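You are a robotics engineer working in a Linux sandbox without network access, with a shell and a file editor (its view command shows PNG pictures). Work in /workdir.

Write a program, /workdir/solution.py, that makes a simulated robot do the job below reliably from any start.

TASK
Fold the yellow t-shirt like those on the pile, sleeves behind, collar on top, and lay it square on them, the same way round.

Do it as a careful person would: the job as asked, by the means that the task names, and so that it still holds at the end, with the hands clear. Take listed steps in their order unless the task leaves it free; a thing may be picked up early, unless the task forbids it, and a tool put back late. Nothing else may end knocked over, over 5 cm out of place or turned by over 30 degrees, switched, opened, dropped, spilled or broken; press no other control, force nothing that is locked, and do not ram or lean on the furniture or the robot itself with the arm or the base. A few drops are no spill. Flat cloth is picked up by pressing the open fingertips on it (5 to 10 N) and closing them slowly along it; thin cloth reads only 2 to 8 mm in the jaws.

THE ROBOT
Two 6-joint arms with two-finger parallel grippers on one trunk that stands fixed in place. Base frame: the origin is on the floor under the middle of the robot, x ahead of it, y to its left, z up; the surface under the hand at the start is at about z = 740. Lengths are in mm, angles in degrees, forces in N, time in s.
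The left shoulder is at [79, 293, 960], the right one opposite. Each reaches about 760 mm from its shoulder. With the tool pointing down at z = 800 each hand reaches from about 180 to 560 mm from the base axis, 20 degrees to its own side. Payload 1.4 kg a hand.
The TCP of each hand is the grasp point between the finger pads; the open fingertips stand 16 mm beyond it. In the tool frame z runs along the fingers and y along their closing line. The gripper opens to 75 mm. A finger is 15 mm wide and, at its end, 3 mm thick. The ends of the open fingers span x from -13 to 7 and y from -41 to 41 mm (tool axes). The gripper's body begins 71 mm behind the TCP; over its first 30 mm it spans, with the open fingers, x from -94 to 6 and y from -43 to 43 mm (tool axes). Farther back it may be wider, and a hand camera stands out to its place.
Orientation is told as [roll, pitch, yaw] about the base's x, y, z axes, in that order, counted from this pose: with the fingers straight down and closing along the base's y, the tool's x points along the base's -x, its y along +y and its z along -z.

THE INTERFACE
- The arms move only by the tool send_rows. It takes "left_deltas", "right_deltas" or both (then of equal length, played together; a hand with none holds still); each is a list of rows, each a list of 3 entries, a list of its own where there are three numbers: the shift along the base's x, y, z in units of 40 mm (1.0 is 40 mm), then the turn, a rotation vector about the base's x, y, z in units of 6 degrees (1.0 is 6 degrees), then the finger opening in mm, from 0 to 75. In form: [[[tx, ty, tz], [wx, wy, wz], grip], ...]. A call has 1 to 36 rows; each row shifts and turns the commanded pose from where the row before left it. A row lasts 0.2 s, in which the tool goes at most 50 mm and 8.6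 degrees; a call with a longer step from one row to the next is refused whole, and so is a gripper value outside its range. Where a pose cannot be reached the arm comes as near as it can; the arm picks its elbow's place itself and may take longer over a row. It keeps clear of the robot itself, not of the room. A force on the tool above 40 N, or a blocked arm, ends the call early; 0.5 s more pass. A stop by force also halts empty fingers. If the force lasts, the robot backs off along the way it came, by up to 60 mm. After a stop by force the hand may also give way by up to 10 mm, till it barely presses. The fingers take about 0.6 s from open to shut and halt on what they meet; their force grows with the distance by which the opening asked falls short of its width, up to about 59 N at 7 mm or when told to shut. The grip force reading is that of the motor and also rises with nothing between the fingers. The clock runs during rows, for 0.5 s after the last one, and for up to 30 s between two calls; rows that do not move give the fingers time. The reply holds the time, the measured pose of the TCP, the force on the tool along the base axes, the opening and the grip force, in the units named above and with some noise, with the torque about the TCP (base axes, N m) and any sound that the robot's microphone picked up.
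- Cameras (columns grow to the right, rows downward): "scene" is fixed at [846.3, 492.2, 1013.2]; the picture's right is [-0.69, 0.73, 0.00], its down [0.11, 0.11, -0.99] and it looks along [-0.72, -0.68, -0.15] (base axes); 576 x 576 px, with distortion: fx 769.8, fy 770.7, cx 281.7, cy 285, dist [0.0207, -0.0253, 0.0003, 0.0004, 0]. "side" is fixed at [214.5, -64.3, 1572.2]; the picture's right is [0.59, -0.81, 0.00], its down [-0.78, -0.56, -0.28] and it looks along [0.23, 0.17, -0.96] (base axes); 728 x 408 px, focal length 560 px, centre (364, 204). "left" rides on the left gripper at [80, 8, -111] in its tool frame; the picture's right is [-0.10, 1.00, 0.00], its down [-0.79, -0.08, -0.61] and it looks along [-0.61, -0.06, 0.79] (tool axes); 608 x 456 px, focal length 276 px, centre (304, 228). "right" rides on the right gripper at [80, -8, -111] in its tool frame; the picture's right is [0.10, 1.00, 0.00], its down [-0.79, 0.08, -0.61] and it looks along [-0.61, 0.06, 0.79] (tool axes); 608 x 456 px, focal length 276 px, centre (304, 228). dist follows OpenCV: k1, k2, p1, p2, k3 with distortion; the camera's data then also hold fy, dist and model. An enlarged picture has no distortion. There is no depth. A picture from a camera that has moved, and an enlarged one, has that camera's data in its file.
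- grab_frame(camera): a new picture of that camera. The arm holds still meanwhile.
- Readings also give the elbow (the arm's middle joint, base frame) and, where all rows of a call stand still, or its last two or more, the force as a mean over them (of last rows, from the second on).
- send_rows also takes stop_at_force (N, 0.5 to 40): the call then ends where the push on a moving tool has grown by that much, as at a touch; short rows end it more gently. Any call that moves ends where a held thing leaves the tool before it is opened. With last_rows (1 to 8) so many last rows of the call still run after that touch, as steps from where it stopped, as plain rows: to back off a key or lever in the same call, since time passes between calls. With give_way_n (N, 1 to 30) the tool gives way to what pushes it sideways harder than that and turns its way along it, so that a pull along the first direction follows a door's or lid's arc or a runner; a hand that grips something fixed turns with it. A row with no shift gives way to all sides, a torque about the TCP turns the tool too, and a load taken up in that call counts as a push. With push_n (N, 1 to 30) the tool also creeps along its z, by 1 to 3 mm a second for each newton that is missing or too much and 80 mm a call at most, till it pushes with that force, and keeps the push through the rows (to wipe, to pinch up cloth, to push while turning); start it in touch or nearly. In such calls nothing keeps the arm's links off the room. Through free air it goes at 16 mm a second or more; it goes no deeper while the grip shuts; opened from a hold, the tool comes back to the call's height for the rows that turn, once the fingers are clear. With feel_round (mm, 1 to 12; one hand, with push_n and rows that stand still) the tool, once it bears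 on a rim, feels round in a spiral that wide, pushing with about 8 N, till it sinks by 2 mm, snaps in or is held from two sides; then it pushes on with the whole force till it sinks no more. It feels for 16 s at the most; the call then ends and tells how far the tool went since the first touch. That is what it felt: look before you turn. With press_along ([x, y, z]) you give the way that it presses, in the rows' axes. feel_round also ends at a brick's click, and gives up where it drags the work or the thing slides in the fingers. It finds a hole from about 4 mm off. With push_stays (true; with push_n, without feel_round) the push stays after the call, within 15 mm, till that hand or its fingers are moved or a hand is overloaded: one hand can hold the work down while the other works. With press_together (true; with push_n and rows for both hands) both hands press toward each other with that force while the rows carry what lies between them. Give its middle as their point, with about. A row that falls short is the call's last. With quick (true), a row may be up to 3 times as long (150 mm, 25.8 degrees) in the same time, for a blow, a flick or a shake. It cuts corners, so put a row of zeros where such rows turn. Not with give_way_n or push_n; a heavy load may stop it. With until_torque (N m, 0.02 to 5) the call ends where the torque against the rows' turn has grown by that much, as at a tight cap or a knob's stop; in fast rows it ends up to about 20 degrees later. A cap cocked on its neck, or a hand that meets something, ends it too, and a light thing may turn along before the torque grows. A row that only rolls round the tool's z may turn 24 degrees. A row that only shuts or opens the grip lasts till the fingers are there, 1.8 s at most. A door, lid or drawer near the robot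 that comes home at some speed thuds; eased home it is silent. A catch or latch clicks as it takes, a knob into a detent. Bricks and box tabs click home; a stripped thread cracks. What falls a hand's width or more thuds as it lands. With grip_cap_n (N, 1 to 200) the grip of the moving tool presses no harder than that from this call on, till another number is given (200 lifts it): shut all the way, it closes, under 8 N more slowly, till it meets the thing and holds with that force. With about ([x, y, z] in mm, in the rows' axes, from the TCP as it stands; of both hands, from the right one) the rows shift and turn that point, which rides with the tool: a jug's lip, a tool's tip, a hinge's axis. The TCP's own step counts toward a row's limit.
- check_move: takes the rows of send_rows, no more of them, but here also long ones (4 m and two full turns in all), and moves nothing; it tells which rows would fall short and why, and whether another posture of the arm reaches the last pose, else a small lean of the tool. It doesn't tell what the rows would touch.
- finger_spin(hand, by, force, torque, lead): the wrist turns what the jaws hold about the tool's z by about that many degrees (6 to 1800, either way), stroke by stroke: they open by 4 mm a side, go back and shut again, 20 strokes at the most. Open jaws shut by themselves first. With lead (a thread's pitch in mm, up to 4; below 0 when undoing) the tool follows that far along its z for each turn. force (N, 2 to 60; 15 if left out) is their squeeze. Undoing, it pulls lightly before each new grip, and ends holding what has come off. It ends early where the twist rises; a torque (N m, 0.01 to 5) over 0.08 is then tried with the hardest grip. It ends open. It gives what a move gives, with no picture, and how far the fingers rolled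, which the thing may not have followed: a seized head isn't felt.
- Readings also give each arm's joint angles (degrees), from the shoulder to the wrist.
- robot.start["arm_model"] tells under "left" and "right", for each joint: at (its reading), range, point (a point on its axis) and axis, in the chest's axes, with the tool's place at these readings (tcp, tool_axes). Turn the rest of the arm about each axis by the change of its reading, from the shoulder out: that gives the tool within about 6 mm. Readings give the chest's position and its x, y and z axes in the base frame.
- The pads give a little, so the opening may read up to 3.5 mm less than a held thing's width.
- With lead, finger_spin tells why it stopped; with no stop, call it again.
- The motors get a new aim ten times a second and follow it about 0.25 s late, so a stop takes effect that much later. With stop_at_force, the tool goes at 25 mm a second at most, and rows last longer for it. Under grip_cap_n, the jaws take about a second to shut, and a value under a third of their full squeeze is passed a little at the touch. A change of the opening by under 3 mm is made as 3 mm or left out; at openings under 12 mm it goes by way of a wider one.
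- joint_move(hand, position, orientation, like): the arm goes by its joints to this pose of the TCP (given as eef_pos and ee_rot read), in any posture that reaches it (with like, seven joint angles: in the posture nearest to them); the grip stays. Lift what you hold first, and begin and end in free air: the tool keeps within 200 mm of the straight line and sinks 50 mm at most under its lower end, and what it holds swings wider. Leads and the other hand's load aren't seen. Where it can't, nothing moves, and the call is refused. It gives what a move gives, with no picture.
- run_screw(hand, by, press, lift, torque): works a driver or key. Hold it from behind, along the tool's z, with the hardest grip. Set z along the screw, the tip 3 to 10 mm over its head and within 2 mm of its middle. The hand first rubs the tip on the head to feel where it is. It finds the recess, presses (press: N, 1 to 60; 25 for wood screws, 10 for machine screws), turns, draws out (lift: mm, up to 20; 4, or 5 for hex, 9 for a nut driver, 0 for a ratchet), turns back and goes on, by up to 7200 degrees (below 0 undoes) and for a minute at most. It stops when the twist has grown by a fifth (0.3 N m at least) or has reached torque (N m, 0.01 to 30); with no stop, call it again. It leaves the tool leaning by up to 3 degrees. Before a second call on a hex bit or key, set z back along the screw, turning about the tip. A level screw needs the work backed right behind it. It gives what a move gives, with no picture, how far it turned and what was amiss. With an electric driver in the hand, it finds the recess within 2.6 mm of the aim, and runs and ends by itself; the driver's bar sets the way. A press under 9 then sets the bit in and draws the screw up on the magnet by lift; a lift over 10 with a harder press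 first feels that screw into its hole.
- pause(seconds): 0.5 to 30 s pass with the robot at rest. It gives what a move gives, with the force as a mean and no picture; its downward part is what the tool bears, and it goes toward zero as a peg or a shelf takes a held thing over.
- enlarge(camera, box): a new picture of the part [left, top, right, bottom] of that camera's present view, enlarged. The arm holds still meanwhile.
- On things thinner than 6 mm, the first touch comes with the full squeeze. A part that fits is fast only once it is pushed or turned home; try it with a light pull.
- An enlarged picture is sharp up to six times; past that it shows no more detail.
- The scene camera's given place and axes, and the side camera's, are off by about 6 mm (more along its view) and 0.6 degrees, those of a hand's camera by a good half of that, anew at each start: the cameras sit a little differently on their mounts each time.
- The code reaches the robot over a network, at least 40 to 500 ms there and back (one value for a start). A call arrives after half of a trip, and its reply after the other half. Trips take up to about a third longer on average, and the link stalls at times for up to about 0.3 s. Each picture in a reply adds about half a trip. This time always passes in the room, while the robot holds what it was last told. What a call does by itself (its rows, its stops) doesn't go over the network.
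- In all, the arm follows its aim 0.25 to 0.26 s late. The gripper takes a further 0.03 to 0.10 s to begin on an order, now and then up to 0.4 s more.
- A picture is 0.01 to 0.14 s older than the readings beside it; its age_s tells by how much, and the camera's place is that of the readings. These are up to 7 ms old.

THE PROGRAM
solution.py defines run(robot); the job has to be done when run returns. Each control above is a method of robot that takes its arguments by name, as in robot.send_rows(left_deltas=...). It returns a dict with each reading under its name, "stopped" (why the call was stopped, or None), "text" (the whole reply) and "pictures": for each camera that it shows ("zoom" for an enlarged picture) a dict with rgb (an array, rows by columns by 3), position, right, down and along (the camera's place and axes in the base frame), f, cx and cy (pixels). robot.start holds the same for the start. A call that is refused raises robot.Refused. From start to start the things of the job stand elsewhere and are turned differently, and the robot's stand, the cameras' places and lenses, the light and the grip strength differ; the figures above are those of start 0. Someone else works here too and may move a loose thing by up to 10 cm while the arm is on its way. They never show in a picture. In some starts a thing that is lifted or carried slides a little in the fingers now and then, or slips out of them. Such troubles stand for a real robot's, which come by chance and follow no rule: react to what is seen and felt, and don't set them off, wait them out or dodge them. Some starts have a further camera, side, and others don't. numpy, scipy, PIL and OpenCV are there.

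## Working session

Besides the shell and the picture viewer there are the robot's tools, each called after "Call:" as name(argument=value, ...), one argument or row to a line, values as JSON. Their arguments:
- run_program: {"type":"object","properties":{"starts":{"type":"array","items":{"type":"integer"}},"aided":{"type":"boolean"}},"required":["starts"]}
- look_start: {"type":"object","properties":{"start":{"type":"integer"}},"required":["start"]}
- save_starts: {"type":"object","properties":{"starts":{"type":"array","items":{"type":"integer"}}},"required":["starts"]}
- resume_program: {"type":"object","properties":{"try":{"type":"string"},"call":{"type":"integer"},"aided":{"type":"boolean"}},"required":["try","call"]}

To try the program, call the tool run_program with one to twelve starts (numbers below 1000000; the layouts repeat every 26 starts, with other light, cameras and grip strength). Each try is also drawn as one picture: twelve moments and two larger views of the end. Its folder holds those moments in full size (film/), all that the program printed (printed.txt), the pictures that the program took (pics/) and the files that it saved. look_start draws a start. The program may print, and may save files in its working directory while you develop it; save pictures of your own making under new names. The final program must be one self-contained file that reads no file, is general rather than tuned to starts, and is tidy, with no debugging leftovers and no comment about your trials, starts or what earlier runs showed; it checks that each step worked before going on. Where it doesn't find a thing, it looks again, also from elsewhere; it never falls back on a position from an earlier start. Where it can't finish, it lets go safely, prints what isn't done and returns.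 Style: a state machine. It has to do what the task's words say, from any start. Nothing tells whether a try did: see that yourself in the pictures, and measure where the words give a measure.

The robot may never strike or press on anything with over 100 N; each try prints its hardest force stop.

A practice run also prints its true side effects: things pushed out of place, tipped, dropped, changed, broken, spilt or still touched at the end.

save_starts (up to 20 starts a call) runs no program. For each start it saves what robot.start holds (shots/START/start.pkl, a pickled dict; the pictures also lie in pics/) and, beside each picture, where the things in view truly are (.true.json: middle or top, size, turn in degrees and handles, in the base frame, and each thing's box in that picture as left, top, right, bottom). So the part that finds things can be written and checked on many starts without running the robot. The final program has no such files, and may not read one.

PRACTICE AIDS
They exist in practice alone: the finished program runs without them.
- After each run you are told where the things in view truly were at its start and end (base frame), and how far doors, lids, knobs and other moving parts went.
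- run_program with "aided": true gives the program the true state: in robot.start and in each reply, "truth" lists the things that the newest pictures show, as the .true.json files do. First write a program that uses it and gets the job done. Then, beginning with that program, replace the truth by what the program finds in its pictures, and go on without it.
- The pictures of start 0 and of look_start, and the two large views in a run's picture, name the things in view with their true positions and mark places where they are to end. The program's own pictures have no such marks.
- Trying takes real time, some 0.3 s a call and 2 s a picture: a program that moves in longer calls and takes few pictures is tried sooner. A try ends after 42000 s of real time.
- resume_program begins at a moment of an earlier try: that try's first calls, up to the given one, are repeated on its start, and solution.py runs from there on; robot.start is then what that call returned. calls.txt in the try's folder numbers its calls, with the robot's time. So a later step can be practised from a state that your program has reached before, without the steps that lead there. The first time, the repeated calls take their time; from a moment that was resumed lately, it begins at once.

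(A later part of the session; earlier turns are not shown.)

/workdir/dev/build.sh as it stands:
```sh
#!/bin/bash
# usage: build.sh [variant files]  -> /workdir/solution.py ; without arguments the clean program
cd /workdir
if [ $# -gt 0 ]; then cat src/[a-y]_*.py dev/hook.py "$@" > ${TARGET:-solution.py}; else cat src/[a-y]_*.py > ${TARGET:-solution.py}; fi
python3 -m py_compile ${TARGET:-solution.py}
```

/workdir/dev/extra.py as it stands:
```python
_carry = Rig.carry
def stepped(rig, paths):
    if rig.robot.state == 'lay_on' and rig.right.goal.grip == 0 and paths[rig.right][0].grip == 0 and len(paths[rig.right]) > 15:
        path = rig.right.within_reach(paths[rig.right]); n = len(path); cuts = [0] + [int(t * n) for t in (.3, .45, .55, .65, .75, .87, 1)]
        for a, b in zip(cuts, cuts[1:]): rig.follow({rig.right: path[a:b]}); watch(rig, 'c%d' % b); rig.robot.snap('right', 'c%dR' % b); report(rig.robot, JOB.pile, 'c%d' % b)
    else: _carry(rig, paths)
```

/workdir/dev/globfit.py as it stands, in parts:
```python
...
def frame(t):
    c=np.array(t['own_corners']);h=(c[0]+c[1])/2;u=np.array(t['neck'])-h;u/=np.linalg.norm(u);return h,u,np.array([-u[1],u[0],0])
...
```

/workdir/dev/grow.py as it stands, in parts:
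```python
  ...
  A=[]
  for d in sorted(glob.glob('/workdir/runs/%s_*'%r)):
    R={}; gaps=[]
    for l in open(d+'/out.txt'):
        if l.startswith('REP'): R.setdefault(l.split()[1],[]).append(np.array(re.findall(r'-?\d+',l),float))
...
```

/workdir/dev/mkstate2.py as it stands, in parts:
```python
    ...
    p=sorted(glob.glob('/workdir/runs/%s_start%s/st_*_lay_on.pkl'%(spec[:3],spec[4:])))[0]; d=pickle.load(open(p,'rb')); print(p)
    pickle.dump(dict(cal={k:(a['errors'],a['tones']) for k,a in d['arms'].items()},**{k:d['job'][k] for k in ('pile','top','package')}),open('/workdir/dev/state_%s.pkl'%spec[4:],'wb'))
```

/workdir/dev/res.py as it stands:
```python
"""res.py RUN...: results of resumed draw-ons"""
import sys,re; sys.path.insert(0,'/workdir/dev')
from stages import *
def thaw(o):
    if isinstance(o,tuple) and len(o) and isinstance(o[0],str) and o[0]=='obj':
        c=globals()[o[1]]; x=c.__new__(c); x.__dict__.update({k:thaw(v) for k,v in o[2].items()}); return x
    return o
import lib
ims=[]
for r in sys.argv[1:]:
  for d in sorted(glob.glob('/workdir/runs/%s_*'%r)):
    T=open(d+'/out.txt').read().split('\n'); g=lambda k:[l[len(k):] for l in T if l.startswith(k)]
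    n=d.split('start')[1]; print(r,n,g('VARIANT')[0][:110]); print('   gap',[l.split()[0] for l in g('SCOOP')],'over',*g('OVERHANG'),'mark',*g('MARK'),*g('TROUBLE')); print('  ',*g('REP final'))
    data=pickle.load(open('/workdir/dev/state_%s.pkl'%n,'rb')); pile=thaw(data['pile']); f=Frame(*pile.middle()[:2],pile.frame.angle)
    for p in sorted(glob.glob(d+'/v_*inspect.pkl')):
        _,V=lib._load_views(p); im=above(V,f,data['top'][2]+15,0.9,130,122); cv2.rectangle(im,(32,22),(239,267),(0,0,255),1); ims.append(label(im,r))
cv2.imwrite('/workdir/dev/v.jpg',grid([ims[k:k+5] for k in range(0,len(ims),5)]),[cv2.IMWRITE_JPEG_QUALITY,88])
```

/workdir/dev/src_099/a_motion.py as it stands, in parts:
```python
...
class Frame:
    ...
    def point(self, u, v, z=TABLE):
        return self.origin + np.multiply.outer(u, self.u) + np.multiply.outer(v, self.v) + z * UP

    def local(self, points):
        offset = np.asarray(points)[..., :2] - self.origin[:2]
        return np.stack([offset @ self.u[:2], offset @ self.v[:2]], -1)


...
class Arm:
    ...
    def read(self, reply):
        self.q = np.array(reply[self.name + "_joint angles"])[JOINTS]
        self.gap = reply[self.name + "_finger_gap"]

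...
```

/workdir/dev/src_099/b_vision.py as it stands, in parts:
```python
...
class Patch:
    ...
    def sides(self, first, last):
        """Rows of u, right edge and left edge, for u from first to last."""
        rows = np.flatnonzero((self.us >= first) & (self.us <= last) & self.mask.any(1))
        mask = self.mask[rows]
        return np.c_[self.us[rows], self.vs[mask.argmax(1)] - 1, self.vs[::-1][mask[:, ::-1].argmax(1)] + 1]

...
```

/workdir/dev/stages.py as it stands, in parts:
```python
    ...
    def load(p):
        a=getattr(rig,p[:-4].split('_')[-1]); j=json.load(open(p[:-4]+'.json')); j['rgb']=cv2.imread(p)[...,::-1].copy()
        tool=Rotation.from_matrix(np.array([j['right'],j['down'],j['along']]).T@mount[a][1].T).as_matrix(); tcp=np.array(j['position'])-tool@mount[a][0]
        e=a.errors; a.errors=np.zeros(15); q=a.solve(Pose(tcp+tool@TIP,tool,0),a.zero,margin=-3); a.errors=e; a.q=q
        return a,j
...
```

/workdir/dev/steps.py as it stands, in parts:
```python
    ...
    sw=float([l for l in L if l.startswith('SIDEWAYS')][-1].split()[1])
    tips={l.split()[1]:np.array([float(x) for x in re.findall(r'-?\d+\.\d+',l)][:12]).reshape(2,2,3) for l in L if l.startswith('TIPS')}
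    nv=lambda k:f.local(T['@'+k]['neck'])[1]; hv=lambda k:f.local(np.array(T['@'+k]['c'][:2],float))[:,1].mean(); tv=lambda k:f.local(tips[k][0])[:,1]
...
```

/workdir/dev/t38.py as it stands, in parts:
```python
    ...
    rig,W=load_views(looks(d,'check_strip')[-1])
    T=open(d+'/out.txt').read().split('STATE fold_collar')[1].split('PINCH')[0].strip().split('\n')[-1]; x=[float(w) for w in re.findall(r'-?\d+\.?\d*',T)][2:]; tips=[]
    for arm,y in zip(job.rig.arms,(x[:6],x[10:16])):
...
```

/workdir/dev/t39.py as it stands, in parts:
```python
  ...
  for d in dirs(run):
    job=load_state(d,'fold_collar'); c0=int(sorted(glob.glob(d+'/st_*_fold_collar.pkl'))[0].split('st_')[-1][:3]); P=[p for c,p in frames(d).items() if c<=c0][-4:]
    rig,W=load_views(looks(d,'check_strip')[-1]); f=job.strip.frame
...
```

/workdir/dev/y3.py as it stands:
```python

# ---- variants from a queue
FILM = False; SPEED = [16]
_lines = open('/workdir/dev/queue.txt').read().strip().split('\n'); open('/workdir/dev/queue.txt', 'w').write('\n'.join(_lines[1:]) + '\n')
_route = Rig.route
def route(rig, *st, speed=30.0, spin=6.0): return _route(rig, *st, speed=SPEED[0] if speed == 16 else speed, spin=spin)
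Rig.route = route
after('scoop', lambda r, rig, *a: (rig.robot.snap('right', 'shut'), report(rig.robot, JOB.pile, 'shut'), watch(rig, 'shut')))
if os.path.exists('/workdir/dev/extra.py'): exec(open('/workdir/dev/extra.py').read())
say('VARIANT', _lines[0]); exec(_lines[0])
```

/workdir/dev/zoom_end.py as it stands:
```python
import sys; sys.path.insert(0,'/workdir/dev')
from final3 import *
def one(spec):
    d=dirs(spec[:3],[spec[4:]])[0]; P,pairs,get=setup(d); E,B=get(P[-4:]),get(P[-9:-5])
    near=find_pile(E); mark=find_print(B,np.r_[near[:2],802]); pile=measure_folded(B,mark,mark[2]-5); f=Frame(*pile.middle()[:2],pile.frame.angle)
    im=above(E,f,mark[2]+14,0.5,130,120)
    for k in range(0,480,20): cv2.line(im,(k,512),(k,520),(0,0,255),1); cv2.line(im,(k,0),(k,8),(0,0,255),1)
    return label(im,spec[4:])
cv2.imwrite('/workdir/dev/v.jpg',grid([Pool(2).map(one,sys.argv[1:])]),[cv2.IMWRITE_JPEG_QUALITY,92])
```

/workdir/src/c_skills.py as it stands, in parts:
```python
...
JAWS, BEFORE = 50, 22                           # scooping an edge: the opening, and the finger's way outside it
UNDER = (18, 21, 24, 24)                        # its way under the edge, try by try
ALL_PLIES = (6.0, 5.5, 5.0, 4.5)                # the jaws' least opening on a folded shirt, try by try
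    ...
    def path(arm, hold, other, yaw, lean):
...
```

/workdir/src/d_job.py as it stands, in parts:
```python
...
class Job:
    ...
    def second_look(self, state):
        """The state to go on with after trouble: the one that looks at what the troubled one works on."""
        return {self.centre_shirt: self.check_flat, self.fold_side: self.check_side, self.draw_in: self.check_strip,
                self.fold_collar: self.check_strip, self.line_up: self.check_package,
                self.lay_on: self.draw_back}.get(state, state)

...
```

```bash
cd /workdir; cat > dev/lat.py <<'EOF'
import sys,re,glob,ast,numpy as np
sys.path.insert(0,'/workdir/dev')
from lib import *
def thaw(o):
    if isinstance(o,tuple) and len(o) and isinstance(o[0],str) and o[0]=='obj':
        c=globals()[o[1]]; x=c.__new__(c); x.__dict__.update({k:thaw(v) for k,v in o[2].items()}); return x
    return o
A=[]
for r in sys.argv[1:]:
  for d in sorted(glob.glob('/workdir/runs/%s_*'%r)):
    T=open(d+'/out.txt').read().split('\n')
    tr=[(l.split()[1],ast.literal_eval(l[l.index('{'):])) for l in T if l.startswith('TRUTH')]
    s=[t for n,t in tr if 'check_strip' in n][0]; p=[t for n,t in tr if 'check_package' in n][0]
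    data=pickle.load(open(sorted(glob.glob(d+'/st_*_fold_collar.pkl'))[0],'rb')); strip=thaw(data['job']['strip']); f=strip.frame
    hem,sh=(np.median(strip.patch.sides(*z)[:,1:],0) for z in ((15,70),(strip.length-65,strip.length-35)))
    sideways=np.mean(hem-sh)-np.clip((np.ptp(sh)-np.ptp(hem)-3)/2,2,7)
    L=lambda q:f.local(np.array(q,float))
    h0,h1=L(s['c'][:2]).mean(0),L(p['c'][:2]).mean(0); n0,n1=L(s['neck']),L(p['neck'])
    i=T.index([l for l in T if l.startswith('STATE fold_collar')][0]); seg=T[i:]; seg=seg[:[k for k,l in enumerate(seg) if l.startswith('STATE')][1]]
    pin=[l for l in seg if l.startswith('PINCH')][0]; gaps=re.findall(r'\d+\.\d+',pin)
    pk=thaw(pickle.load(open(sorted(glob.glob(d+'/st_*_line_up.pkl'))[0],'rb'))['job']['package'])
    e=np.median(pk.patch.sides(pk.length-80,pk.length-50)[:,1:],0); e=f.local(pk.frame.point(np.full(2,pk.length-65),e))[::-1,1]
    print(d[-4:],'hem %4.0f %3.0f sh %4.0f %3.0f side %3.0f | hem v %3.0f>%3.0f neck v %3.0f>%3.0f (move-side %3.0f) | pack %4.0f %3.0f | looks %d ang %.1f'%(*hem,*sh,sideways,h0[1],h1[1],n0[1],n1[1],n1[1]-n0[1]-sideways,*e,sum(l.startswith('LOWER') for l in seg),f.angle),gaps,'slv',L(s['c'][2:])[:,1].astype(int),L(p['c'][2:])[:,1].astype(int))
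EOF
python3 dev/lat.py 109 080
```

```text
3105 hem  -81  85 sh  -87  87 side  -0 | hem v  -3> -6 neck v -15> -2 (move-side  14) | pack  -89  90 | looks 1 ang 3.1 ['3.0', '3.8'] slv [-44  47] [-48  32]
3108 hem  -71  67 sh  -91  87 side  -7 | hem v  19> 18 neck v  -0> -2 (move-side   5) | pack -102  78 | looks 1 ang 3.1 ['2.7', '3.6'] slv [14 50] [ 8 21]
3111 hem  -79  81 sh  -85  87 side  -4 | hem v -10>-14 neck v -12>-13 (move-side   4) | pack -101  75 | looks 1 ang 2.6 ['2.6', '2.3'] slv [-64  46] [-54  30]
3112 hem  -77  75 sh  -85  83 side  -6 | hem v  -1> -2 neck v  -1>-11 (move-side  -4) | pack  -99  75 | looks 1 ang 2.6 ['2.6', '2.3'] slv [-63  61] [-71  34]
3113 hem  -79  77 sh  -81  77 side  -1 | hem v  -3>  5 neck v -13>  6 (move-side  19) | pack  -83  83 | looks 1 ang 1.1 ['2.2', '3.1'] slv [13 58] [18 44]
3114 hem  -77  79 sh  -83  79 side   1 | hem v   9>  5 neck v  -7>  8 (move-side  14) | pack  -75  85 | looks 2 ang -1.1 ['2.6', '4.2'] slv [-72  42] [-62  47]
3115 hem  -77  79 sh  -85  85 side  -4 | hem v  10>  8 neck v  10>  3 (move-side  -2) | pack  -98  79 | looks 2 ang 0.6 ['3.1', '2.9'] slv [-62  59] [-60  15]
3116 hem  -85  81 sh  -89  83 side  -1 | hem v   4> 19 neck v  21>  7 (move-side -14) | pack  -94  94 | looks 1 ang 2.7 ['2.4', '2.9'] slv [25 76] [29 40]
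3127 hem  -71  73 sh  -77  79 side  -4 | hem v  22> 22 neck v   2> -8 (move-side  -5) | pack  -84  96 | looks 2 ang 0.3 ['2.2', '2.6'] slv [-41  70] [-19  56]
3130 hem  -79  83 sh  -83  85 side  -1 | hem v   4>  3 neck v  -3>  2 (move-side   6) | pack  -95  89 | looks 1 ang 2.3 ['3.4', '3.1'] slv [-30  17] [-24  15]
3132 hem  -83  81 sh  -85  81 side  -1 | hem v   1>  0 neck v  14> -4 (move-side -16) | pack  -95  83 | looks 2 ang 1.6 ['2.5', '3.7'] slv [-33  78] [-43  45]
3133 hem  -81  79 sh  -89  91 side  -9 | hem v   2> -6 neck v -10>-13 (move-side   6) | pack  -98  84 | looks 1 ang 2.7 ['3.1', '2.9'] slv [-57   0] [-46   7]
3050 hem  -83  84 sh  -87  87 side  -2 | hem v   0> -4 neck v  -6> -7 (move-side   1) | pack  -93  86 | looks 1 ang 2.3 ['2.5', '2.8'] slv [-30  57] [-41  35]
3051 hem  -86  87 sh  -85  79 side   2 | hem v  -2> -6 neck v -22>  1 (move-side  21) | pack  -84  90 | looks 1 ang 3.5 ['2.7', '2.0'] slv [-33  40] [-34  37]
3052 hem  -83  83 sh  -85  85 side  -2 | hem v   7>  9 neck v  -4>  1 (move-side   8) | pack  -93  88 | looks 1 ang 3.0 ['2.8', '2.5'] slv [-48  26] [-41  24]
3053 hem  -79  77 sh  -91  87 side  -6 | hem v  -6> -3 neck v -13> -9 (move-side  10) | pack  -99  85 | looks 1 ang 1.0 ['2.4', '2.8'] slv [-65  48] [-55  26]
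3054 hem  -83  85 sh  -85  83 side   0 | hem v  -2> -3 neck v   8> -4 (move-side -13) | pack  -96  84 | looks 1 ang -0.6 ['2.0', '3.1'] slv [21 51] [12 40]
3055 hem  -81  83 sh  -85  85 side  -1 | hem v  -9>-12 neck v  -7> -5 (move-side   4) | pack  -95  82 | looks 1 ang 2.0 ['4.0', '2.6'] slv [-71  47] [-59  35]
3056 hem  -81  83 sh  -87  89 side  -4 | hem v  12>  8 neck v   1> -3 (move-side   1) | pack  -98  97 | looks 1 ang 1.9 ['2.5', '2.9'] slv [-50  21] [-46  13]
3057 hem  -85  83 sh  -85  81 side  -1 | hem v   7>  7 neck v  -3>-14 (move-side  -9) | pack  -96  89 | looks 1 ang 3.4 ['2.7', '4.5'] slv [34 67] [21 40]
3058 hem  -81  81 sh  -81  81 side  -2 | hem v  -0> -3 neck v  -5>-16 (move-side  -9) | pack  -90  82 | looks 1 ang 0.4 ['2.7', '3.0'] slv [-67  60] [-80  47]
3059 hem  -81  81 sh  -87  85 side  -2 | hem v  -2> -4 neck v  -7> -3 (move-side   6) | pack  -96  85 | looks 1 ang 1.7 ['3.1', '2.5'] slv [-67  40] [ 2 26]
3060 hem  -83  81 sh  -85  83 side  -2 | hem v   0> -1 neck v  -5> -6 (move-side   1) | pack  -96  86 | looks 1 ang 1.3 ['2.8', '2.2'] slv [-35  51] [-61  31]
3061 hem  -81  79 sh  -85  83 side  -2 | hem v  -6> -2 neck v -11>  1 (move-side  14) | pack  -94  84 | looks 1 ang -0.3 ['1.8', '3.1'] slv [ 8 51] [13 36]
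```

```bash
cd /workdir; cat > dev/queue.txt <<'EOF'
UNDER=(27,)*4
UNDER=(27,)*4
EOF
dev/build.sh dev/y1.py dev/y3.py
```

```text
(no output)
```

Call:
resume_program(
  try="099_start3102",
  call=237,
  aided=true,
)

```text
start 3102: the program ran to its end; ended at 315 s after 39 calls; force stops 0; side effects: none; picture: runs/111_start3102/film.png
truly, at the start (base frame, mm): yellow t-shirt middle [476.0, 73.0, 742.0], its own corners (two of the hem, then the upper outer ends) [[313.0, -161.0, 742.0], [202.0, 153.0, 742.0], [500.0, 349.0, 743.0], [668.0, -126.0, 743.0]], the middle of its top edge [667.0, 141.0, 742.0], 100% lying open; folded yellow t-shirt middle [367.0, -401.0, 792.0], turned -103.0 degrees; folded yellow t-shirt middle [368.0, -414.0, 771.0], turned -102.0 degrees; folded yellow t-shirt middle [374.0, -408.0, 750.0], turned -105.0 degrees
truly, at the end (base frame, mm): yellow t-shirt middle [356.0, -401.0, 817.0], its own corners (two of the hem, then the upper outer ends) [[442.0, -411.0, 810.0], [432.0, -456.0, 821.0], [377.0, -379.0, 811.0], [361.0, -460.0, 830.0]], the middle of its top edge [451.0, -440.0, 804.0], 25% lying open; folded yellow t-shirt middle [367.0, -401.0, 792.0], turned -103.0 degrees; folded yellow t-shirt middle [368.0, -414.0, 771.0], turned -102.0 degrees; folded yellow t-shirt middle [374.0, -408.0, 750.0], turned -105.0 degrees
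```

Call:
resume_program(
  try="109_start3127",
  call=275,
  aided=true,
)

```text
start 3127: the program ran to its end; ended at 338 s after 38 calls; force stops 0; side effects: none; picture: runs/112_start3127/film.png
truly, at the start (base frame, mm): yellow t-shirt middle [489.0, -36.0, 742.0], its own corners (two of the hem, then the upper outer ends) [[241.0, -177.0, 742.0], [276.0, 154.0, 742.0], [630.0, 203.0, 743.0], [577.0, -299.0, 743.0]], the middle of its top edge [691.0, -57.0, 742.0], 100% lying open; folded yellow t-shirt middle [344.0, -413.0, 792.0], turned -75.0 degrees; folded yellow t-shirt middle [351.0, -417.0, 771.0], turned -74.0 degrees; folded yellow t-shirt middle [355.0, -407.0, 750.0], turned -77.0 degrees
truly, at the end (base frame, mm): yellow t-shirt middle [327.0, -425.0, 815.0], its own corners (two of the hem, then the upper outer ends) [[390.0, -392.0, 811.0], [394.0, -451.0, 813.0], [333.0, -402.0, 812.0], [351.0, -474.0, 819.0]], the middle of its top edge [444.0, -383.0, 804.0], 29% lying open; folded yellow t-shirt middle [344.0, -414.0, 792.0], turned -75.0 degrees; folded yellow t-shirt middle [351.0, -417.0, 771.0], turned -74.0 degrees; folded yellow t-shirt middle [355.0, -407.0, 750.0], turned -77.0 degrees
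```

```bash
cd /workdir; rm -f dev/v.jpg; python3 dev/res.py $(ls runs | tail -2 | cut -c1-3); for d in $(ls runs | tail -2); do grep -E "^(REP shut|WATCH)" runs/$d/out.txt; done
```

```text
111 3102  UNDER=(27,)*4
   gap ['8.0'] over  [-1.0 -1.5 0.0 2.0] mark  [3.5 -8.2 32.9]
    hem [[81, 15], [82, -31]] slv [[10, 30], [14, -52]] neck [97, -11] c [-5, 4] top 838 pile [6, 6] 1
112 3127  UNDER=(27,)*4
   gap ['7.3'] over  [5.0 8.0 12.0 0.0] mark  [15.8 -0.9 26.4]
    hem [[53, 16], [42, -42]] slv [[-4, 21], [-5, -53]] neck [108, 11] c [-16, 0] top 842 pile [3, 7] -0
REP shut hem [[70, 364], [76, 332]] slv [[-5, 379], [16, 308]] neck [94, 358] c [-14, 352] top 776 pile [6, 6] 1
WATCH shut gap 8.0 tip [102.6 316.5] 748.8
REP shut hem [[107, 362], [100, 330]] slv [[52, 388], [52, 316]] neck [168, 371] c [42, 361] top 780 pile [4, 8] -0
WATCH shut gap 7.3 tip [160.1 312.0] 748.1
```

View /workdir/dev/v.jpg

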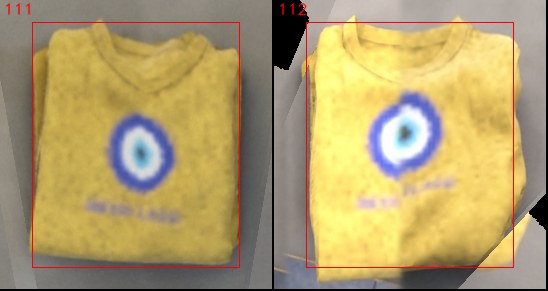

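```bash
cd /workdir; cat > dev/queue.txt <<'EOF'
UNDER=(36,)*4
UNDER=(36,)*4
UNDER=(28,)*4
EOF
```

```text
(no output)
```

Call:
resume_program(
  try="109_start3127",
  call=275,
  aided=true,
)

```text
start 3127: the program ran to its end; ended at 338 s after 38 calls; force stops 0; side effects: none; picture: runs/113_start3127/film.png
truly, at the start (base frame, mm): yellow t-shirt middle [489.0, -36.0, 742.0], its own corners (two of the hem, then the upper outer ends) [[241.0, -177.0, 742.0], [276.0, 154.0, 742.0], [630.0, 203.0, 743.0], [577.0, -299.0, 743.0]], the middle of its top edge [691.0, -57.0, 742.0], 100% lying open; folded yellow t-shirt middle [344.0, -413.0, 792.0], turned -75.0 degrees; folded yellow t-shirt middle [351.0, -417.0, 771.0], turned -74.0 degrees; folded yellow t-shirt middle [355.0, -407.0, 750.0], turned -77.0 degrees
truly, at the end (base frame, mm): yellow t-shirt middle [326.0, -423.0, 816.0], its own corners (two of the hem, then the upper outer ends) [[390.0, -387.0, 812.0], [393.0, -448.0, 814.0], [332.0, -400.0, 812.0], [350.0, -473.0, 821.0]], the middle of its top edge [443.0, -383.0, 804.0], 28% lying open; folded yellow t-shirt middle [344.0, -413.0, 792.0], turned -75.0 degrees; folded yellow t-shirt middle [351.0, -417.0, 771.0], turned -74.0 degrees; folded yellow t-shirt middle [355.0, -407.0, 750.0], turned -77.0 degrees
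```

Call:
resume_program(
  try="099_start3102",
  call=237,
  aided=true,
)

```text
start 3102: the program ran to its end; ended at 314 s after 38 calls; force stops 0; side effects: none; picture: runs/114_start3102/film.png
truly, at the start (base frame, mm): yellow t-shirt middle [476.0, 73.0, 742.0], its own corners (two of the hem, then the upper outer ends) [[313.0, -161.0, 742.0], [202.0, 153.0, 742.0], [500.0, 349.0, 743.0], [668.0, -126.0, 743.0]], the middle of its top edge [667.0, 141.0, 742.0], 100% lying open; folded yellow t-shirt middle [367.0, -401.0, 792.0], turned -103.0 degrees; folded yellow t-shirt middle [368.0, -414.0, 771.0], turned -102.0 degrees; folded yellow t-shirt middle [374.0, -408.0, 750.0], turned -105.0 degrees
truly, at the end (base frame, mm): yellow t-shirt middle [357.0, -394.0, 816.0], its own corners (two of the hem, then the upper outer ends) [[454.0, -396.0, 813.0], [428.0, -451.0, 818.0], [378.0, -372.0, 811.0], [364.0, -454.0, 831.0]], the middle of its top edge [454.0, -434.0, 805.0], 26% lying open; folded yellow t-shirt middle [367.0, -401.0, 792.0], turned -103.0 degrees; folded yellow t-shirt middle [368.0, -414.0, 771.0], turned -102.0 degrees; folded yellow t-shirt middle [374.0, -408.0, 750.0], turned -105.0 degrees
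```

Call:
resume_program(
  try="099_start3136",
  call=281,
  aided=true,
)

```text
start 3136: the program ran to its end; ended at 345 s after 38 calls; force stops 0; side effects: none; picture: runs/115_start3136/film.png
truly, at the start (base frame, mm): yellow t-shirt middle [520.0, 83.0, 742.0], its own corners (two of the hem, then the upper outer ends) [[281.0, -73.0, 742.0], [297.0, 260.0, 742.0], [646.0, 329.0, 743.0], [623.0, -175.0, 743.0]], the middle of its top edge [723.0, 73.0, 742.0], 100% lying open; folded yellow t-shirt middle [421.0, -392.0, 792.0], turned -121.0 degrees; folded yellow t-shirt middle [418.0, -396.0, 771.0], turned -120.0 degrees; folded yellow t-shirt middle [426.0, -394.0, 750.0], turned -122.0 degrees
truly, at the end (base frame, mm): yellow t-shirt middle [400.0, -384.0, 816.0], its own corners (two of the hem, then the upper outer ends) [[475.0, -410.0, 813.0], [441.0, -445.0, 815.0], [415.0, -341.0, 812.0], [390.0, -419.0, 817.0]], the middle of its top edge [501.0, -440.0, 804.0], 27% lying open; folded yellow t-shirt middle [421.0, -393.0, 792.0], turned -121.0 degrees; folded yellow t-shirt middle [418.0, -396.0, 771.0], turned -120.0 degrees; folded yellow t-shirt middle [426.0, -394.0, 750.0], turned -122.0 degrees
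```

```bash
cd /workdir; rm -f dev/v.jpg; python3 dev/res.py $(ls runs | tail -3 | cut -c1-3); for d in $(ls runs | tail -3); do grep -E "^(REP shut|WATCH)" runs/$d/out.txt; done
```

```text
113 3127  UNDER=(36,)*4
   gap ['7.9'] over  [5.0 7.1 8.0 0.0] mark  [14.7 -1.4 27.2]
    hem [[55, 21], [42, -39]] slv [[-5, 23], [-6, -52]] neck [107, 11] c [-16, 3] top 842 pile [4, 8] -0
114 3102  UNDER=(36,)*4
   gap ['8.9'] over  [-1.0 -0.6 0.0 6.0] mark  [2.9 -3.8 34.5]
    hem [[89, 32], [77, -27]] slv [[10, 37], [16, -46]] neck [98, -5] c [-5, 11] top 836 pile [6, 6] 1
115 3136  UNDER=(28,)*4
   gap ['9.1'] over  [11.0 0.6 1.0 7.0] mark  [10.5 -6.1 29.1]
    hem [[45, 12], [34, -35]] slv [[-41, 41], [-23, -39]] neck [83, 0] c [-32, -4] top 842 pile [-10, -1] -0
REP shut hem [[106, 367], [100, 335]] slv [[51, 392], [52, 319]] neck [167, 377] c [41, 364] top 780 pile [4, 8] -0
WATCH shut gap 7.9 tip [161.3 320.9] 749.4
REP shut hem [[68, 371], [75, 340]] slv [[-6, 385], [17, 314]] neck [94, 366] c [-14, 357] top 779 pile [6, 6] 1
WATCH shut gap 8.9 tip [101.0 326.3] 750.1
REP shut hem [[-12, 353], [-21, 322]] slv [[-106, 388], [-79, 315]] neck [37, 344] c [-87, 348] top 786 pile [-10, 0] -0
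WATCH shut gap 9.1 tip [47.3 310.7] 748.2
```

View /workdir/dev/v.jpg

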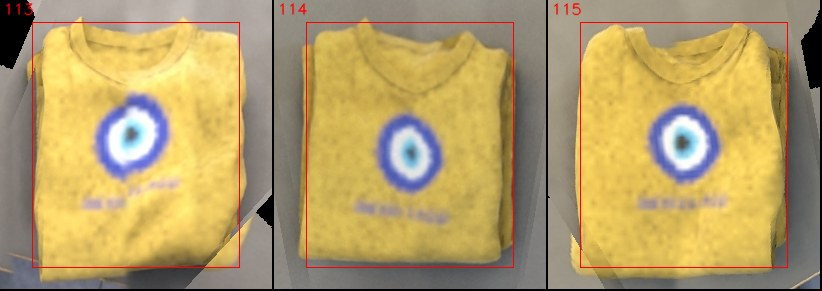

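```bash
cd /workdir; sed -i 's/^ONTO_PILE = .*/ONTO_PILE = ((201, 25, 38), (131, 48, 32), (92, 72, 26), (52, 94, 20), (22, 74, 18), (-2, 47, 17), (-18, 22, 18))/; s/^UNDER = (18, 21, 24, 24)  /UNDER = (28, 33, 36, 36)  /' src/c_skills.py; dev/build.sh; diff dev/solution_099.py solution.py; cp solution.py dev/solution_116.py; cp -r src dev/src_116
```

```text
865c865
< UNDER = (18, 21, 24, 24)                        # its way under the edge, try by try
---
> UNDER = (28, 33, 36, 36)                        # its way under the edge, try by try
869c869
< ONTO_PILE = ((201, 25, 35), (131, 55, 25), (93, 88, 18), (54, 120, 12), (25, 88, 12), (1, 53, 14), (-16, 22, 18))
---
> ONTO_PILE = ((201, 25, 38), (131, 48, 32), (92, 72, 26), (52, 94, 20), (22, 74, 18), (-2, 47, 17), (-18, 22, 18))
```

Call:
run_program(
  starts=[3146,3147,3148,3149,3150,3151,3152,3153,3154,3155,3162,3166],
)

```text
start 3146: the program ran to its end; ended at 515 s after 372 calls; force stops 0; side effects: none; picture: runs/116_start3146/film.png
truly, at the start (base frame, mm): yellow t-shirt middle [519.0, 19.0, 742.0], its own corners (two of the hem, then the upper outer ends) [[313.0, -179.0, 742.0], [266.0, 151.0, 742.0], [597.0, 285.0, 743.0], [668.0, -215.0, 743.0]], the middle of its top edge [720.0, 47.0, 742.0], 100% lying open; folded yellow t-shirt middle [456.0, -316.0, 792.0], turned -99.0 degrees; folded yellow t-shirt middle [458.0, -329.0, 771.0], turned -98.0 degrees; folded yellow t-shirt middle [464.0, -325.0, 750.0], turned -100.0 degrees
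truly, at the end (base frame, mm): yellow t-shirt middle [441.0, -317.0, 817.0], its own corners (two of the hem, then the upper outer ends) [[532.0, -312.0, 811.0], [505.0, -353.0, 810.0], [477.0, -283.0, 811.0], [452.0, -366.0, 824.0]], the middle of its top edge [554.0, -337.0, 804.0], 26% lying open; folded yellow t-shirt middle [456.0, -316.0, 792.0], turned -99.0 degrees; folded yellow t-shirt middle [458.0, -329.0, 771.0], turned -98.0 degrees; folded yellow t-shirt middle [464.0, -325.0, 750.0], turned -100.0 degrees
Trouble in lay_on: the jaws do not hold all layers of the shirt
The shirt lies folded on the pile.

start 3147: the program ran to its end; ended at 307 s after 275 calls; force stops 0; side effects: none; picture: runs/116_start3147/film.png
truly, at the start (base frame, mm): yellow t-shirt middle [446.0, 55.0, 742.0], its own corners (two of the hem, then the upper outer ends) [[226.0, -126.0, 742.0], [204.0, 206.0, 742.0], [544.0, 315.0, 743.0], [577.0, -189.0, 743.0]], the middle of its top edge [648.0, 69.0, 742.0], 100% lying open; folded yellow t-shirt middle [297.0, -369.0, 792.0], turned -99.0 degrees; folded yellow t-shirt middle [299.0, -382.0, 771.0], turned -98.0 degrees; folded yellow t-shirt middle [305.0, -378.0, 750.0], turned -101.0 degrees
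truly, at the end (base frame, mm): yellow t-shirt middle [276.0, -376.0, 815.0], its own corners (two of the hem, then the upper outer ends) [[352.0, -370.0, 814.0], [340.0, -404.0, 812.0], [297.0, -346.0, 811.0], [299.0, -430.0, 817.0]], the middle of its top edge [391.0, -393.0, 804.0], 28% lying open; folded yellow t-shirt middle [297.0, -369.0, 792.0], turned -99.0 degrees; folded yellow t-shirt middle [299.0, -382.0, 771.0], turned -98.0 degrees; folded yellow t-shirt middle [305.0, -378.0, 750.0], turned -101.0 degrees
The shirt lies folded on the pile.

start 3148: the program ran to its end; ended at 360 s after 306 calls; force stops 0; side effects: none; picture: runs/116_start3148/film.png
truly, at the start (base frame, mm): yellow t-shirt middle [498.0, 139.0, 742.0], its own corners (two of the hem, then the upper outer ends) [[315.0, -81.0, 742.0], [232.0, 242.0, 742.0], [546.0, 412.0, 743.0], [672.0, -77.0, 743.0]], the middle of its top edge [694.0, 190.0, 742.0], 100% lying open; folded yellow t-shirt middle [540.0, -360.0, 792.0], turned -93.0 degrees
truly, at the end (base frame, mm): yellow t-shirt middle [526.0, -360.0, 817.0], its own corners (two of the hem, then the upper outer ends) [[612.0, -352.0, 819.0], [606.0, -408.0, 820.0], [554.0, -311.0, 813.0], [539.0, -405.0, 819.0]], the middle of its top edge [628.0, -382.0, 806.0], 25% lying open; folded yellow t-shirt middle [540.0, -360.0, 792.0], turned -93.0 degrees; folded yellow t-shirt middle [544.0, -368.0, 771.0], turned -91.0 degrees; folded yellow t-shirt middle [549.0, -365.0, 750.0], turned -94.0 degrees
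The shirt lies folded on the pile.

start 3149: the program ran to its end; ended at 307 s after 273 calls; force stops 0; side effects: none; picture: runs/116_start3149/film.png
truly, at the start (base frame, mm): yellow t-shirt middle [415.0, -22.0, 742.0], its own corners (two of the hem, then the upper outer ends) [[170.0, -168.0, 742.0], [198.0, 164.0, 742.0], [551.0, 220.0, 743.0], [508.0, -283.0, 743.0]], the middle of its top edge [617.0, -38.0, 742.0], 100% lying open; folded yellow t-shirt middle [382.0, -492.0, 792.0], turned -72.0 degrees; folded yellow t-shirt middle [388.0, -497.0, 771.0], turned -71.0 degrees; folded yellow t-shirt middle [391.0, -488.0, 750.0], turned -73.0 degrees
truly, at the end (base frame, mm): yellow t-shirt middle [369.0, -505.0, 815.0], its own corners (two of the hem, then the upper outer ends) [[451.0, -492.0, 812.0], [443.0, -492.0, 818.0], [383.0, -454.0, 811.0], [425.0, -545.0, 825.0]], the middle of its top edge [469.0, -457.0, 804.0], 26% lying open; folded yellow t-shirt middle [382.0, -492.0, 792.0], turned -72.0 degrees; folded yellow t-shirt middle [388.0, -497.0, 771.0], turned -71.0 degrees; folded yellow t-shirt middle [391.0, -488.0, 750.0], turned -73.0 degrees
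The shirt lies folded on the pile.

start 3150: the program ran to its end; ended at 400 s after 306 calls; force stops 0; side effects: none; picture: runs/116_start3150/film.png
truly, at the start (base frame, mm): yellow t-shirt middle [430.0, 33.0, 742.0], its own corners (two of the hem, then the upper outer ends) [[202.0, -138.0, 742.0], [195.0, 195.0, 742.0], [540.0, 288.0, 743.0], [550.0, -217.0, 743.0]], the middle of its top edge [633.0, 37.0, 742.0], 100% lying open; folded yellow t-shirt middle [444.0, -409.0, 792.0], turned -104.0 degrees; folded yellow t-shirt middle [445.0, -422.0, 771.0], turned -103.0 degrees; folded yellow t-shirt middle [451.0, -415.0, 750.0], turned -106.0 degrees
truly, at the end (base frame, mm): yellow t-shirt middle [434.0, -406.0, 816.0], its own corners (two of the hem, then the upper outer ends) [[526.0, -412.0, 812.0], [486.0, -438.0, 816.0], [466.0, -381.0, 811.0], [444.0, -464.0, 823.0]], the middle of its top edge [536.0, -439.0, 804.0], 26% lying open; folded yellow t-shirt middle [444.0, -409.0, 792.0], turned -104.0 degrees; folded yellow t-shirt middle [445.0, -422.0, 771.0], turned -103.0 degrees; folded yellow t-shirt middle [451.0, -415.0, 750.0], turned -106.0 degrees
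The shirt lies folded on the pile.

start 3151: the program ran to its end; ended at 334 s after 275 calls; force stops 0; side effects: none; picture: runs/116_start3151/film.png
truly, at the start (base frame, mm): yellow t-shirt middle [464.0, 90.0, 742.0], its own corners (two of the hem, then the upper outer ends) [[223.0, -62.0, 742.0], [243.0, 270.0, 742.0], [594.0, 335.0, 743.0], [563.0, -169.0, 743.0]], the middle of its top edge [667.0, 77.0, 742.0], 100% lying open; folded yellow t-shirt middle [367.0, -347.0, 792.0], turned -96.0 degrees; folded yellow t-shirt middle [370.0, -358.0, 771.0], turned -95.0 degrees; folded yellow t-shirt middle [376.0, -355.0, 750.0], turned -98.0 degrees
truly, at the end (base frame, mm): yellow t-shirt middle [356.0, -344.0, 816.0], its own corners (two of the hem, then the upper outer ends) [[448.0, -328.0, 812.0], [433.0, -371.0, 812.0], [369.0, -309.0, 811.0], [371.0, -393.0, 818.0]], the middle of its top edge [468.0, -363.0, 804.0], 26% lying open; folded yellow t-shirt middle [367.0, -347.0, 792.0], turned -96.0 degrees; folded yellow t-shirt middle [370.0, -358.0, 771.0], turned -95.0 degrees; folded yellow t-shirt middle [376.0, -355.0, 750.0], turned -98.0 degrees
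The shirt lies folded on the pile.

start 3152: the program ran to its end; ended at 312 s after 275 calls; force stops 0; side effects: none; picture: runs/116_start3152/film.png
truly, at the start (base frame, mm): yellow t-shirt middle [476.0, 107.0, 742.0], its own corners (two of the hem, then the upper outer ends) [[298.0, -117.0, 742.0], [208.0, 204.0, 742.0], [517.0, 381.0, 743.0], [655.0, -105.0, 743.0]], the middle of its top edge [671.0, 162.0, 742.0], 100% lying open; folded yellow t-shirt middle [318.0, -292.0, 792.0], turned -79.0 degrees; folded yellow t-shirt middle [325.0, -293.0, 771.0], turned -78.0 degrees; folded yellow t-shirt middle [329.0, -286.0, 750.0], turned -81.0 degrees
truly, at the end (base frame, mm): yellow t-shirt middle [308.0, -296.0, 815.0], its own corners (two of the hem, then the upper outer ends) [[385.0, -254.0, 811.0], [387.0, -299.0, 815.0], [315.0, -266.0, 817.0], [342.0, -350.0, 816.0]], the middle of its top edge [422.0, -279.0, 804.0], 27% lying open; folded yellow t-shirt middle [318.0, -292.0, 792.0], turned -79.0 degrees; folded yellow t-shirt middle [325.0, -293.0, 771.0], turned -78.0 degrees; folded yellow t-shirt middle [329.0, -286.0, 750.0], turned -81.0 degrees
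The shirt lies folded on the pile.

start 3153: the program ran to its end; ended at 339 s after 279 calls; force stops 0; side effects: none; picture: runs/116_start3153/film.png
truly, at the start (base frame, mm): yellow t-shirt middle [489.0, -36.0, 742.0], its own corners (two of the hem, then the upper outer ends) [[241.0, -177.0, 742.0], [276.0, 154.0, 742.0], [630.0, 203.0, 743.0], [577.0, -299.0, 743.0]], the middle of its top edge [691.0, -57.0, 742.0], 100% lying open; folded yellow t-shirt middle [344.0, -413.0, 792.0], turned -75.0 degrees; folded yellow t-shirt middle [351.0, -417.0, 771.0], turned -74.0 degrees; folded yellow t-shirt middle [355.0, -407.0, 750.0], turned -77.0 degrees
truly, at the end (base frame, mm): yellow t-shirt middle [334.0, -417.0, 815.0], its own corners (two of the hem, then the upper outer ends) [[407.0, -371.0, 812.0], [401.0, -402.0, 811.0], [346.0, -355.0, 811.0], [372.0, -467.0, 816.0]], the middle of its top edge [444.0, -383.0, 804.0], 27% lying open; folded yellow t-shirt middle [344.0, -413.0, 792.0], turned -75.0 degrees; folded yellow t-shirt middle [351.0, -417.0, 771.0], turned -74.0 degrees; folded yellow t-shirt middle [355.0, -407.0, 750.0], turned -77.0 degrees
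The shirt lies folded on the pile.

start 3154: the program ran to its end; ended at 305 s after 275 calls; force stops 0; side effects: none; picture: runs/116_start3154/film.png
truly, at the start (base frame, mm): yellow t-shirt middle [476.0, 73.0, 742.0], its own corners (two of the hem, then the upper outer ends) [[313.0, -161.0, 742.0], [202.0, 153.0, 742.0], [500.0, 349.0, 743.0], [668.0, -126.0, 743.0]], the middle of its top edge [667.0, 141.0, 742.0], 100% lying open; folded yellow t-shirt middle [367.0, -401.0, 792.0], turned -103.0 degrees; folded yellow t-shirt middle [368.0, -414.0, 771.0], turned -102.0 degrees; folded yellow t-shirt middle [374.0, -408.0, 750.0], turned -105.0 degrees
truly, at the end (base frame, mm): yellow t-shirt middle [354.0, -397.0, 816.0], its own corners (two of the hem, then the upper outer ends) [[443.0, -404.0, 813.0], [422.0, -439.0, 814.0], [384.0, -376.0, 810.0], [351.0, -406.0, 817.0]], the middle of its top edge [465.0, -433.0, 804.0], 28% lying open; folded yellow t-shirt middle [367.0, -401.0, 792.0], turned -103.0 degrees; folded yellow t-shirt middle [368.0, -414.0, 771.0], turned -102.0 degrees; folded yellow t-shirt middle [374.0, -408.0, 750.0], turned -105.0 degrees
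The shirt lies folded on the pile.

start 3155: the program ran to its end; ended at 441 s after 313 calls; force stops 0; side effects: none; picture: runs/116_start3155/film.png
truly, at the start (base frame, mm): yellow t-shirt middle [453.0, 81.0, 742.0], its own corners (two of the hem, then the upper outer ends) [[288.0, -152.0, 742.0], [180.0, 163.0, 742.0], [479.0, 357.0, 743.0], [644.0, -120.0, 743.0]], the middle of its top edge [644.0, 147.0, 742.0], 100% lying open; folded yellow t-shirt middle [415.0, -349.0, 792.0], turned -107.0 degrees; folded yellow t-shirt middle [415.0, -359.0, 771.0], turned -106.0 degrees; folded yellow t-shirt middle [422.0, -353.0, 750.0], turned -108.0 degrees
truly, at the end (base frame, mm): yellow t-shirt middle [401.0, -347.0, 815.0], its own corners (two of the hem, then the upper outer ends) [[479.0, -341.0, 811.0], [455.0, -380.0, 818.0], [412.0, -321.0, 812.0], [415.0, -398.0, 821.0]], the middle of its top edge [509.0, -388.0, 804.0], 29% lying open; folded yellow t-shirt middle [415.0, -349.0, 792.0], turned -107.0 degrees; folded yellow t-shirt middle [415.0, -359.0, 771.0], turned -106.0 degrees; folded yellow t-shirt middle [422.0, -353.0, 750.0], turned -108.0 degrees
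The shirt lies folded on the pile.

start 3162: the program ran to its end; ended at 442 s after 303 calls; force stops 0; side effects: none; picture: runs/116_start3162/film.png
truly, at the start (base frame, mm): yellow t-shirt middle [520.0, 83.0, 742.0], its own corners (two of the hem, then the upper outer ends) [[281.0, -73.0, 742.0], [297.0, 260.0, 742.0], [646.0, 330.0, 743.0], [623.0, -175.0, 743.0]], the middle of its top edge [723.0, 73.0, 742.0], 100% lying open; folded yellow t-shirt middle [421.0, -392.0, 792.0], turned -121.0 degrees; folded yellow t-shirt middle [418.0, -396.0, 771.0], turned -120.0 degrees; folded yellow t-shirt middle [426.0, -394.0, 750.0], turned -122.0 degrees
truly, at the end (base frame, mm): yellow t-shirt middle [406.0, -392.0, 816.0], its own corners (two of the hem, then the upper outer ends) [[484.0, -419.0, 812.0], [457.0, -441.0, 816.0], [455.0, -352.0, 814.0], [406.0, -443.0, 818.0]], the middle of its top edge [507.0, -450.0, 804.0], 28% lying open; folded yellow t-shirt middle [421.0, -392.0, 792.0], turned -121.0 degrees; folded yellow t-shirt middle [418.0, -396.0, 771.0], turned -120.0 degrees; folded yellow t-shirt middle [426.0, -394.0, 750.0], turned -122.0 degrees
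The shirt lies folded on the pile.

start 3166: the program ran to its end; ended at 364 s after 310 calls; force stops 0; side effects: none; picture: runs/116_start3166/film.png
truly, at the start (base frame, mm): yellow t-shirt middle [455.0, 21.0, 742.0], its own corners (two of the hem, then the upper outer ends) [[230.0, -153.0, 742.0], [218.0, 180.0, 742.0], [561.0, 278.0, 743.0], [579.0, -227.0, 743.0]], the middle of its top edge [658.0, 29.0, 742.0], 100% lying open; folded yellow t-shirt middle [406.0, -447.0, 792.0], turned -90.0 degrees; folded yellow t-shirt middle [412.0, -454.0, 771.0], turned -89.0 degrees; folded yellow t-shirt middle [415.0, -449.0, 750.0], turned -92.0 degrees
truly, at the end (base frame, mm): yellow t-shirt middle [396.0, -447.0, 815.0], its own corners (two of the hem, then the upper outer ends) [[485.0, -416.0, 812.0], [480.0, -439.0, 816.0], [396.0, -412.0, 811.0], [418.0, -500.0, 818.0]], the middle of its top edge [508.0, -452.0, 804.0], 27% lying open; folded yellow t-shirt middle [406.0, -447.0, 792.0], turned -90.0 degrees; folded yellow t-shirt middle [412.0, -454.0, 771.0], turned -89.0 degrees; folded yellow t-shirt middle [415.0, -449.0, 750.0], turned -92.0 degrees
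The shirt lies folded on the pile.
```

Call:
save_starts(
  starts=[3146,3147,3148,3149,3150,3151,3152,3153,3154,3155,3162,3166],
)

```text
shots/3146: start.pkl, pics/000_scene.true.json, pics/000_right.true.json, pics/000_left.true.json, pics/000_side.true.json
shots/3147: start.pkl, pics/000_scene.true.json, pics/000_right.true.json, pics/000_left.true.json, pics/000_side.true.json
shots/3148: start.pkl, pics/000_scene.true.json, pics/000_right.true.json, pics/000_left.true.json, pics/000_side.true.json
shots/3149: start.pkl, pics/000_scene.true.json, pics/000_right.true.json, pics/000_left.true.json, pics/000_side.true.json
shots/3150: start.pkl, pics/000_scene.true.json, pics/000_right.true.json, pics/000_left.true.json, pics/000_side.true.json
shots/3151: start.pkl, pics/000_scene.true.json, pics/000_right.true.json, pics/000_left.true.json, pics/000_side.true.json
shots/3152: start.pkl, pics/000_scene.true.json, pics/000_right.true.json, pics/000_left.true.json, pics/000_side.true.json
shots/3153: start.pkl, pics/000_scene.true.json, pics/000_right.true.json, pics/000_left.true.json, pics/000_side.true.json
shots/3154: start.pkl, pics/000_scene.true.json, pics/000_right.true.json, pics/000_left.true.json, pics/000_side.true.json
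shots/3155: start.pkl, pics/000_scene.true.json, pics/000_right.true.json, pics/000_left.true.json, pics/000_side.true.json
shots/3162: start.pkl, pics/000_scene.true.json, pics/000_right.true.json, pics/000_left.true.json, pics/000_side.true.json
shots/3166: start.pkl, pics/000_scene.true.json, pics/000_right.true.json, pics/000_left.true.json, pics/000_side.true.json
```

```bash
cd /workdir; cmp solution.py dev/solution_116.py && echo same; rm -f dev/v.jpg; python3 dev/final3.py 116
```

```text
same
3146 before 191 | R96 L94 N113 F113 | end 190x226
3147 before 191 | R102 L92 N121 F107 | end 194x228
3148 before 181 | R94 L98 N109 F107 | end 191x216
3149 before 174 | R96 L96 N119 F107 | end 192x226
3150 before 180 | R92 L96 N107 F111 | end 189x218
3151 before 182 | R94 L98 N107 F115 | end 193x222
3152 before 180 | R94 L98 N109 F119 | end 191x228
3153 before 176 | R90 L98 N115 F115 | end 189x230
3154 before 184 | R94 L102 N107 F113 | end 197x220
3155 before 194 | R96 L100 N111 F119 | end 196x230
3162 before 185 | R94 L94 N115 F117 | end 188x232
3166 before 174 | R92 L100 N107 F117 | end 192x224
mean before 183 | R95 L97 N112 F113 | end 192x225 (pile R93 L92 N110 F109, 186x219)
sd   before 6 | R3 L3 N5 F4 | end 3x5
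```

View /workdir/dev/v.jpg

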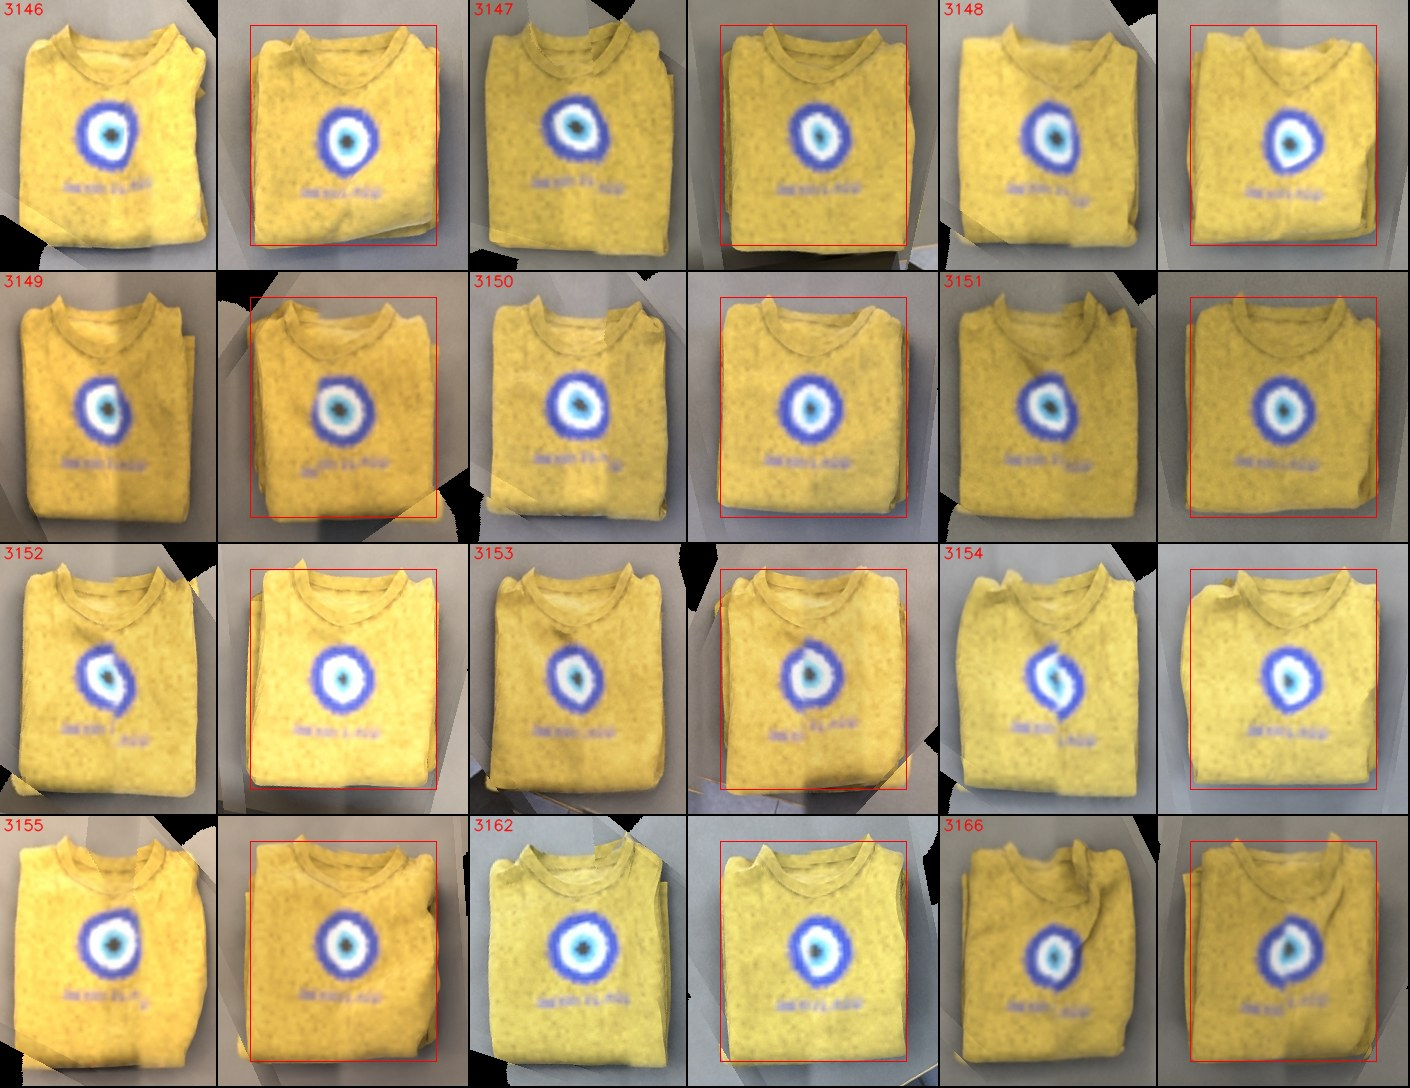

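```bash
cd /workdir; rm -f dev/v.jpg; python3 dev/zoom_end.py 116_3166 116_3155 116_3146
```

```text
(no output)
```

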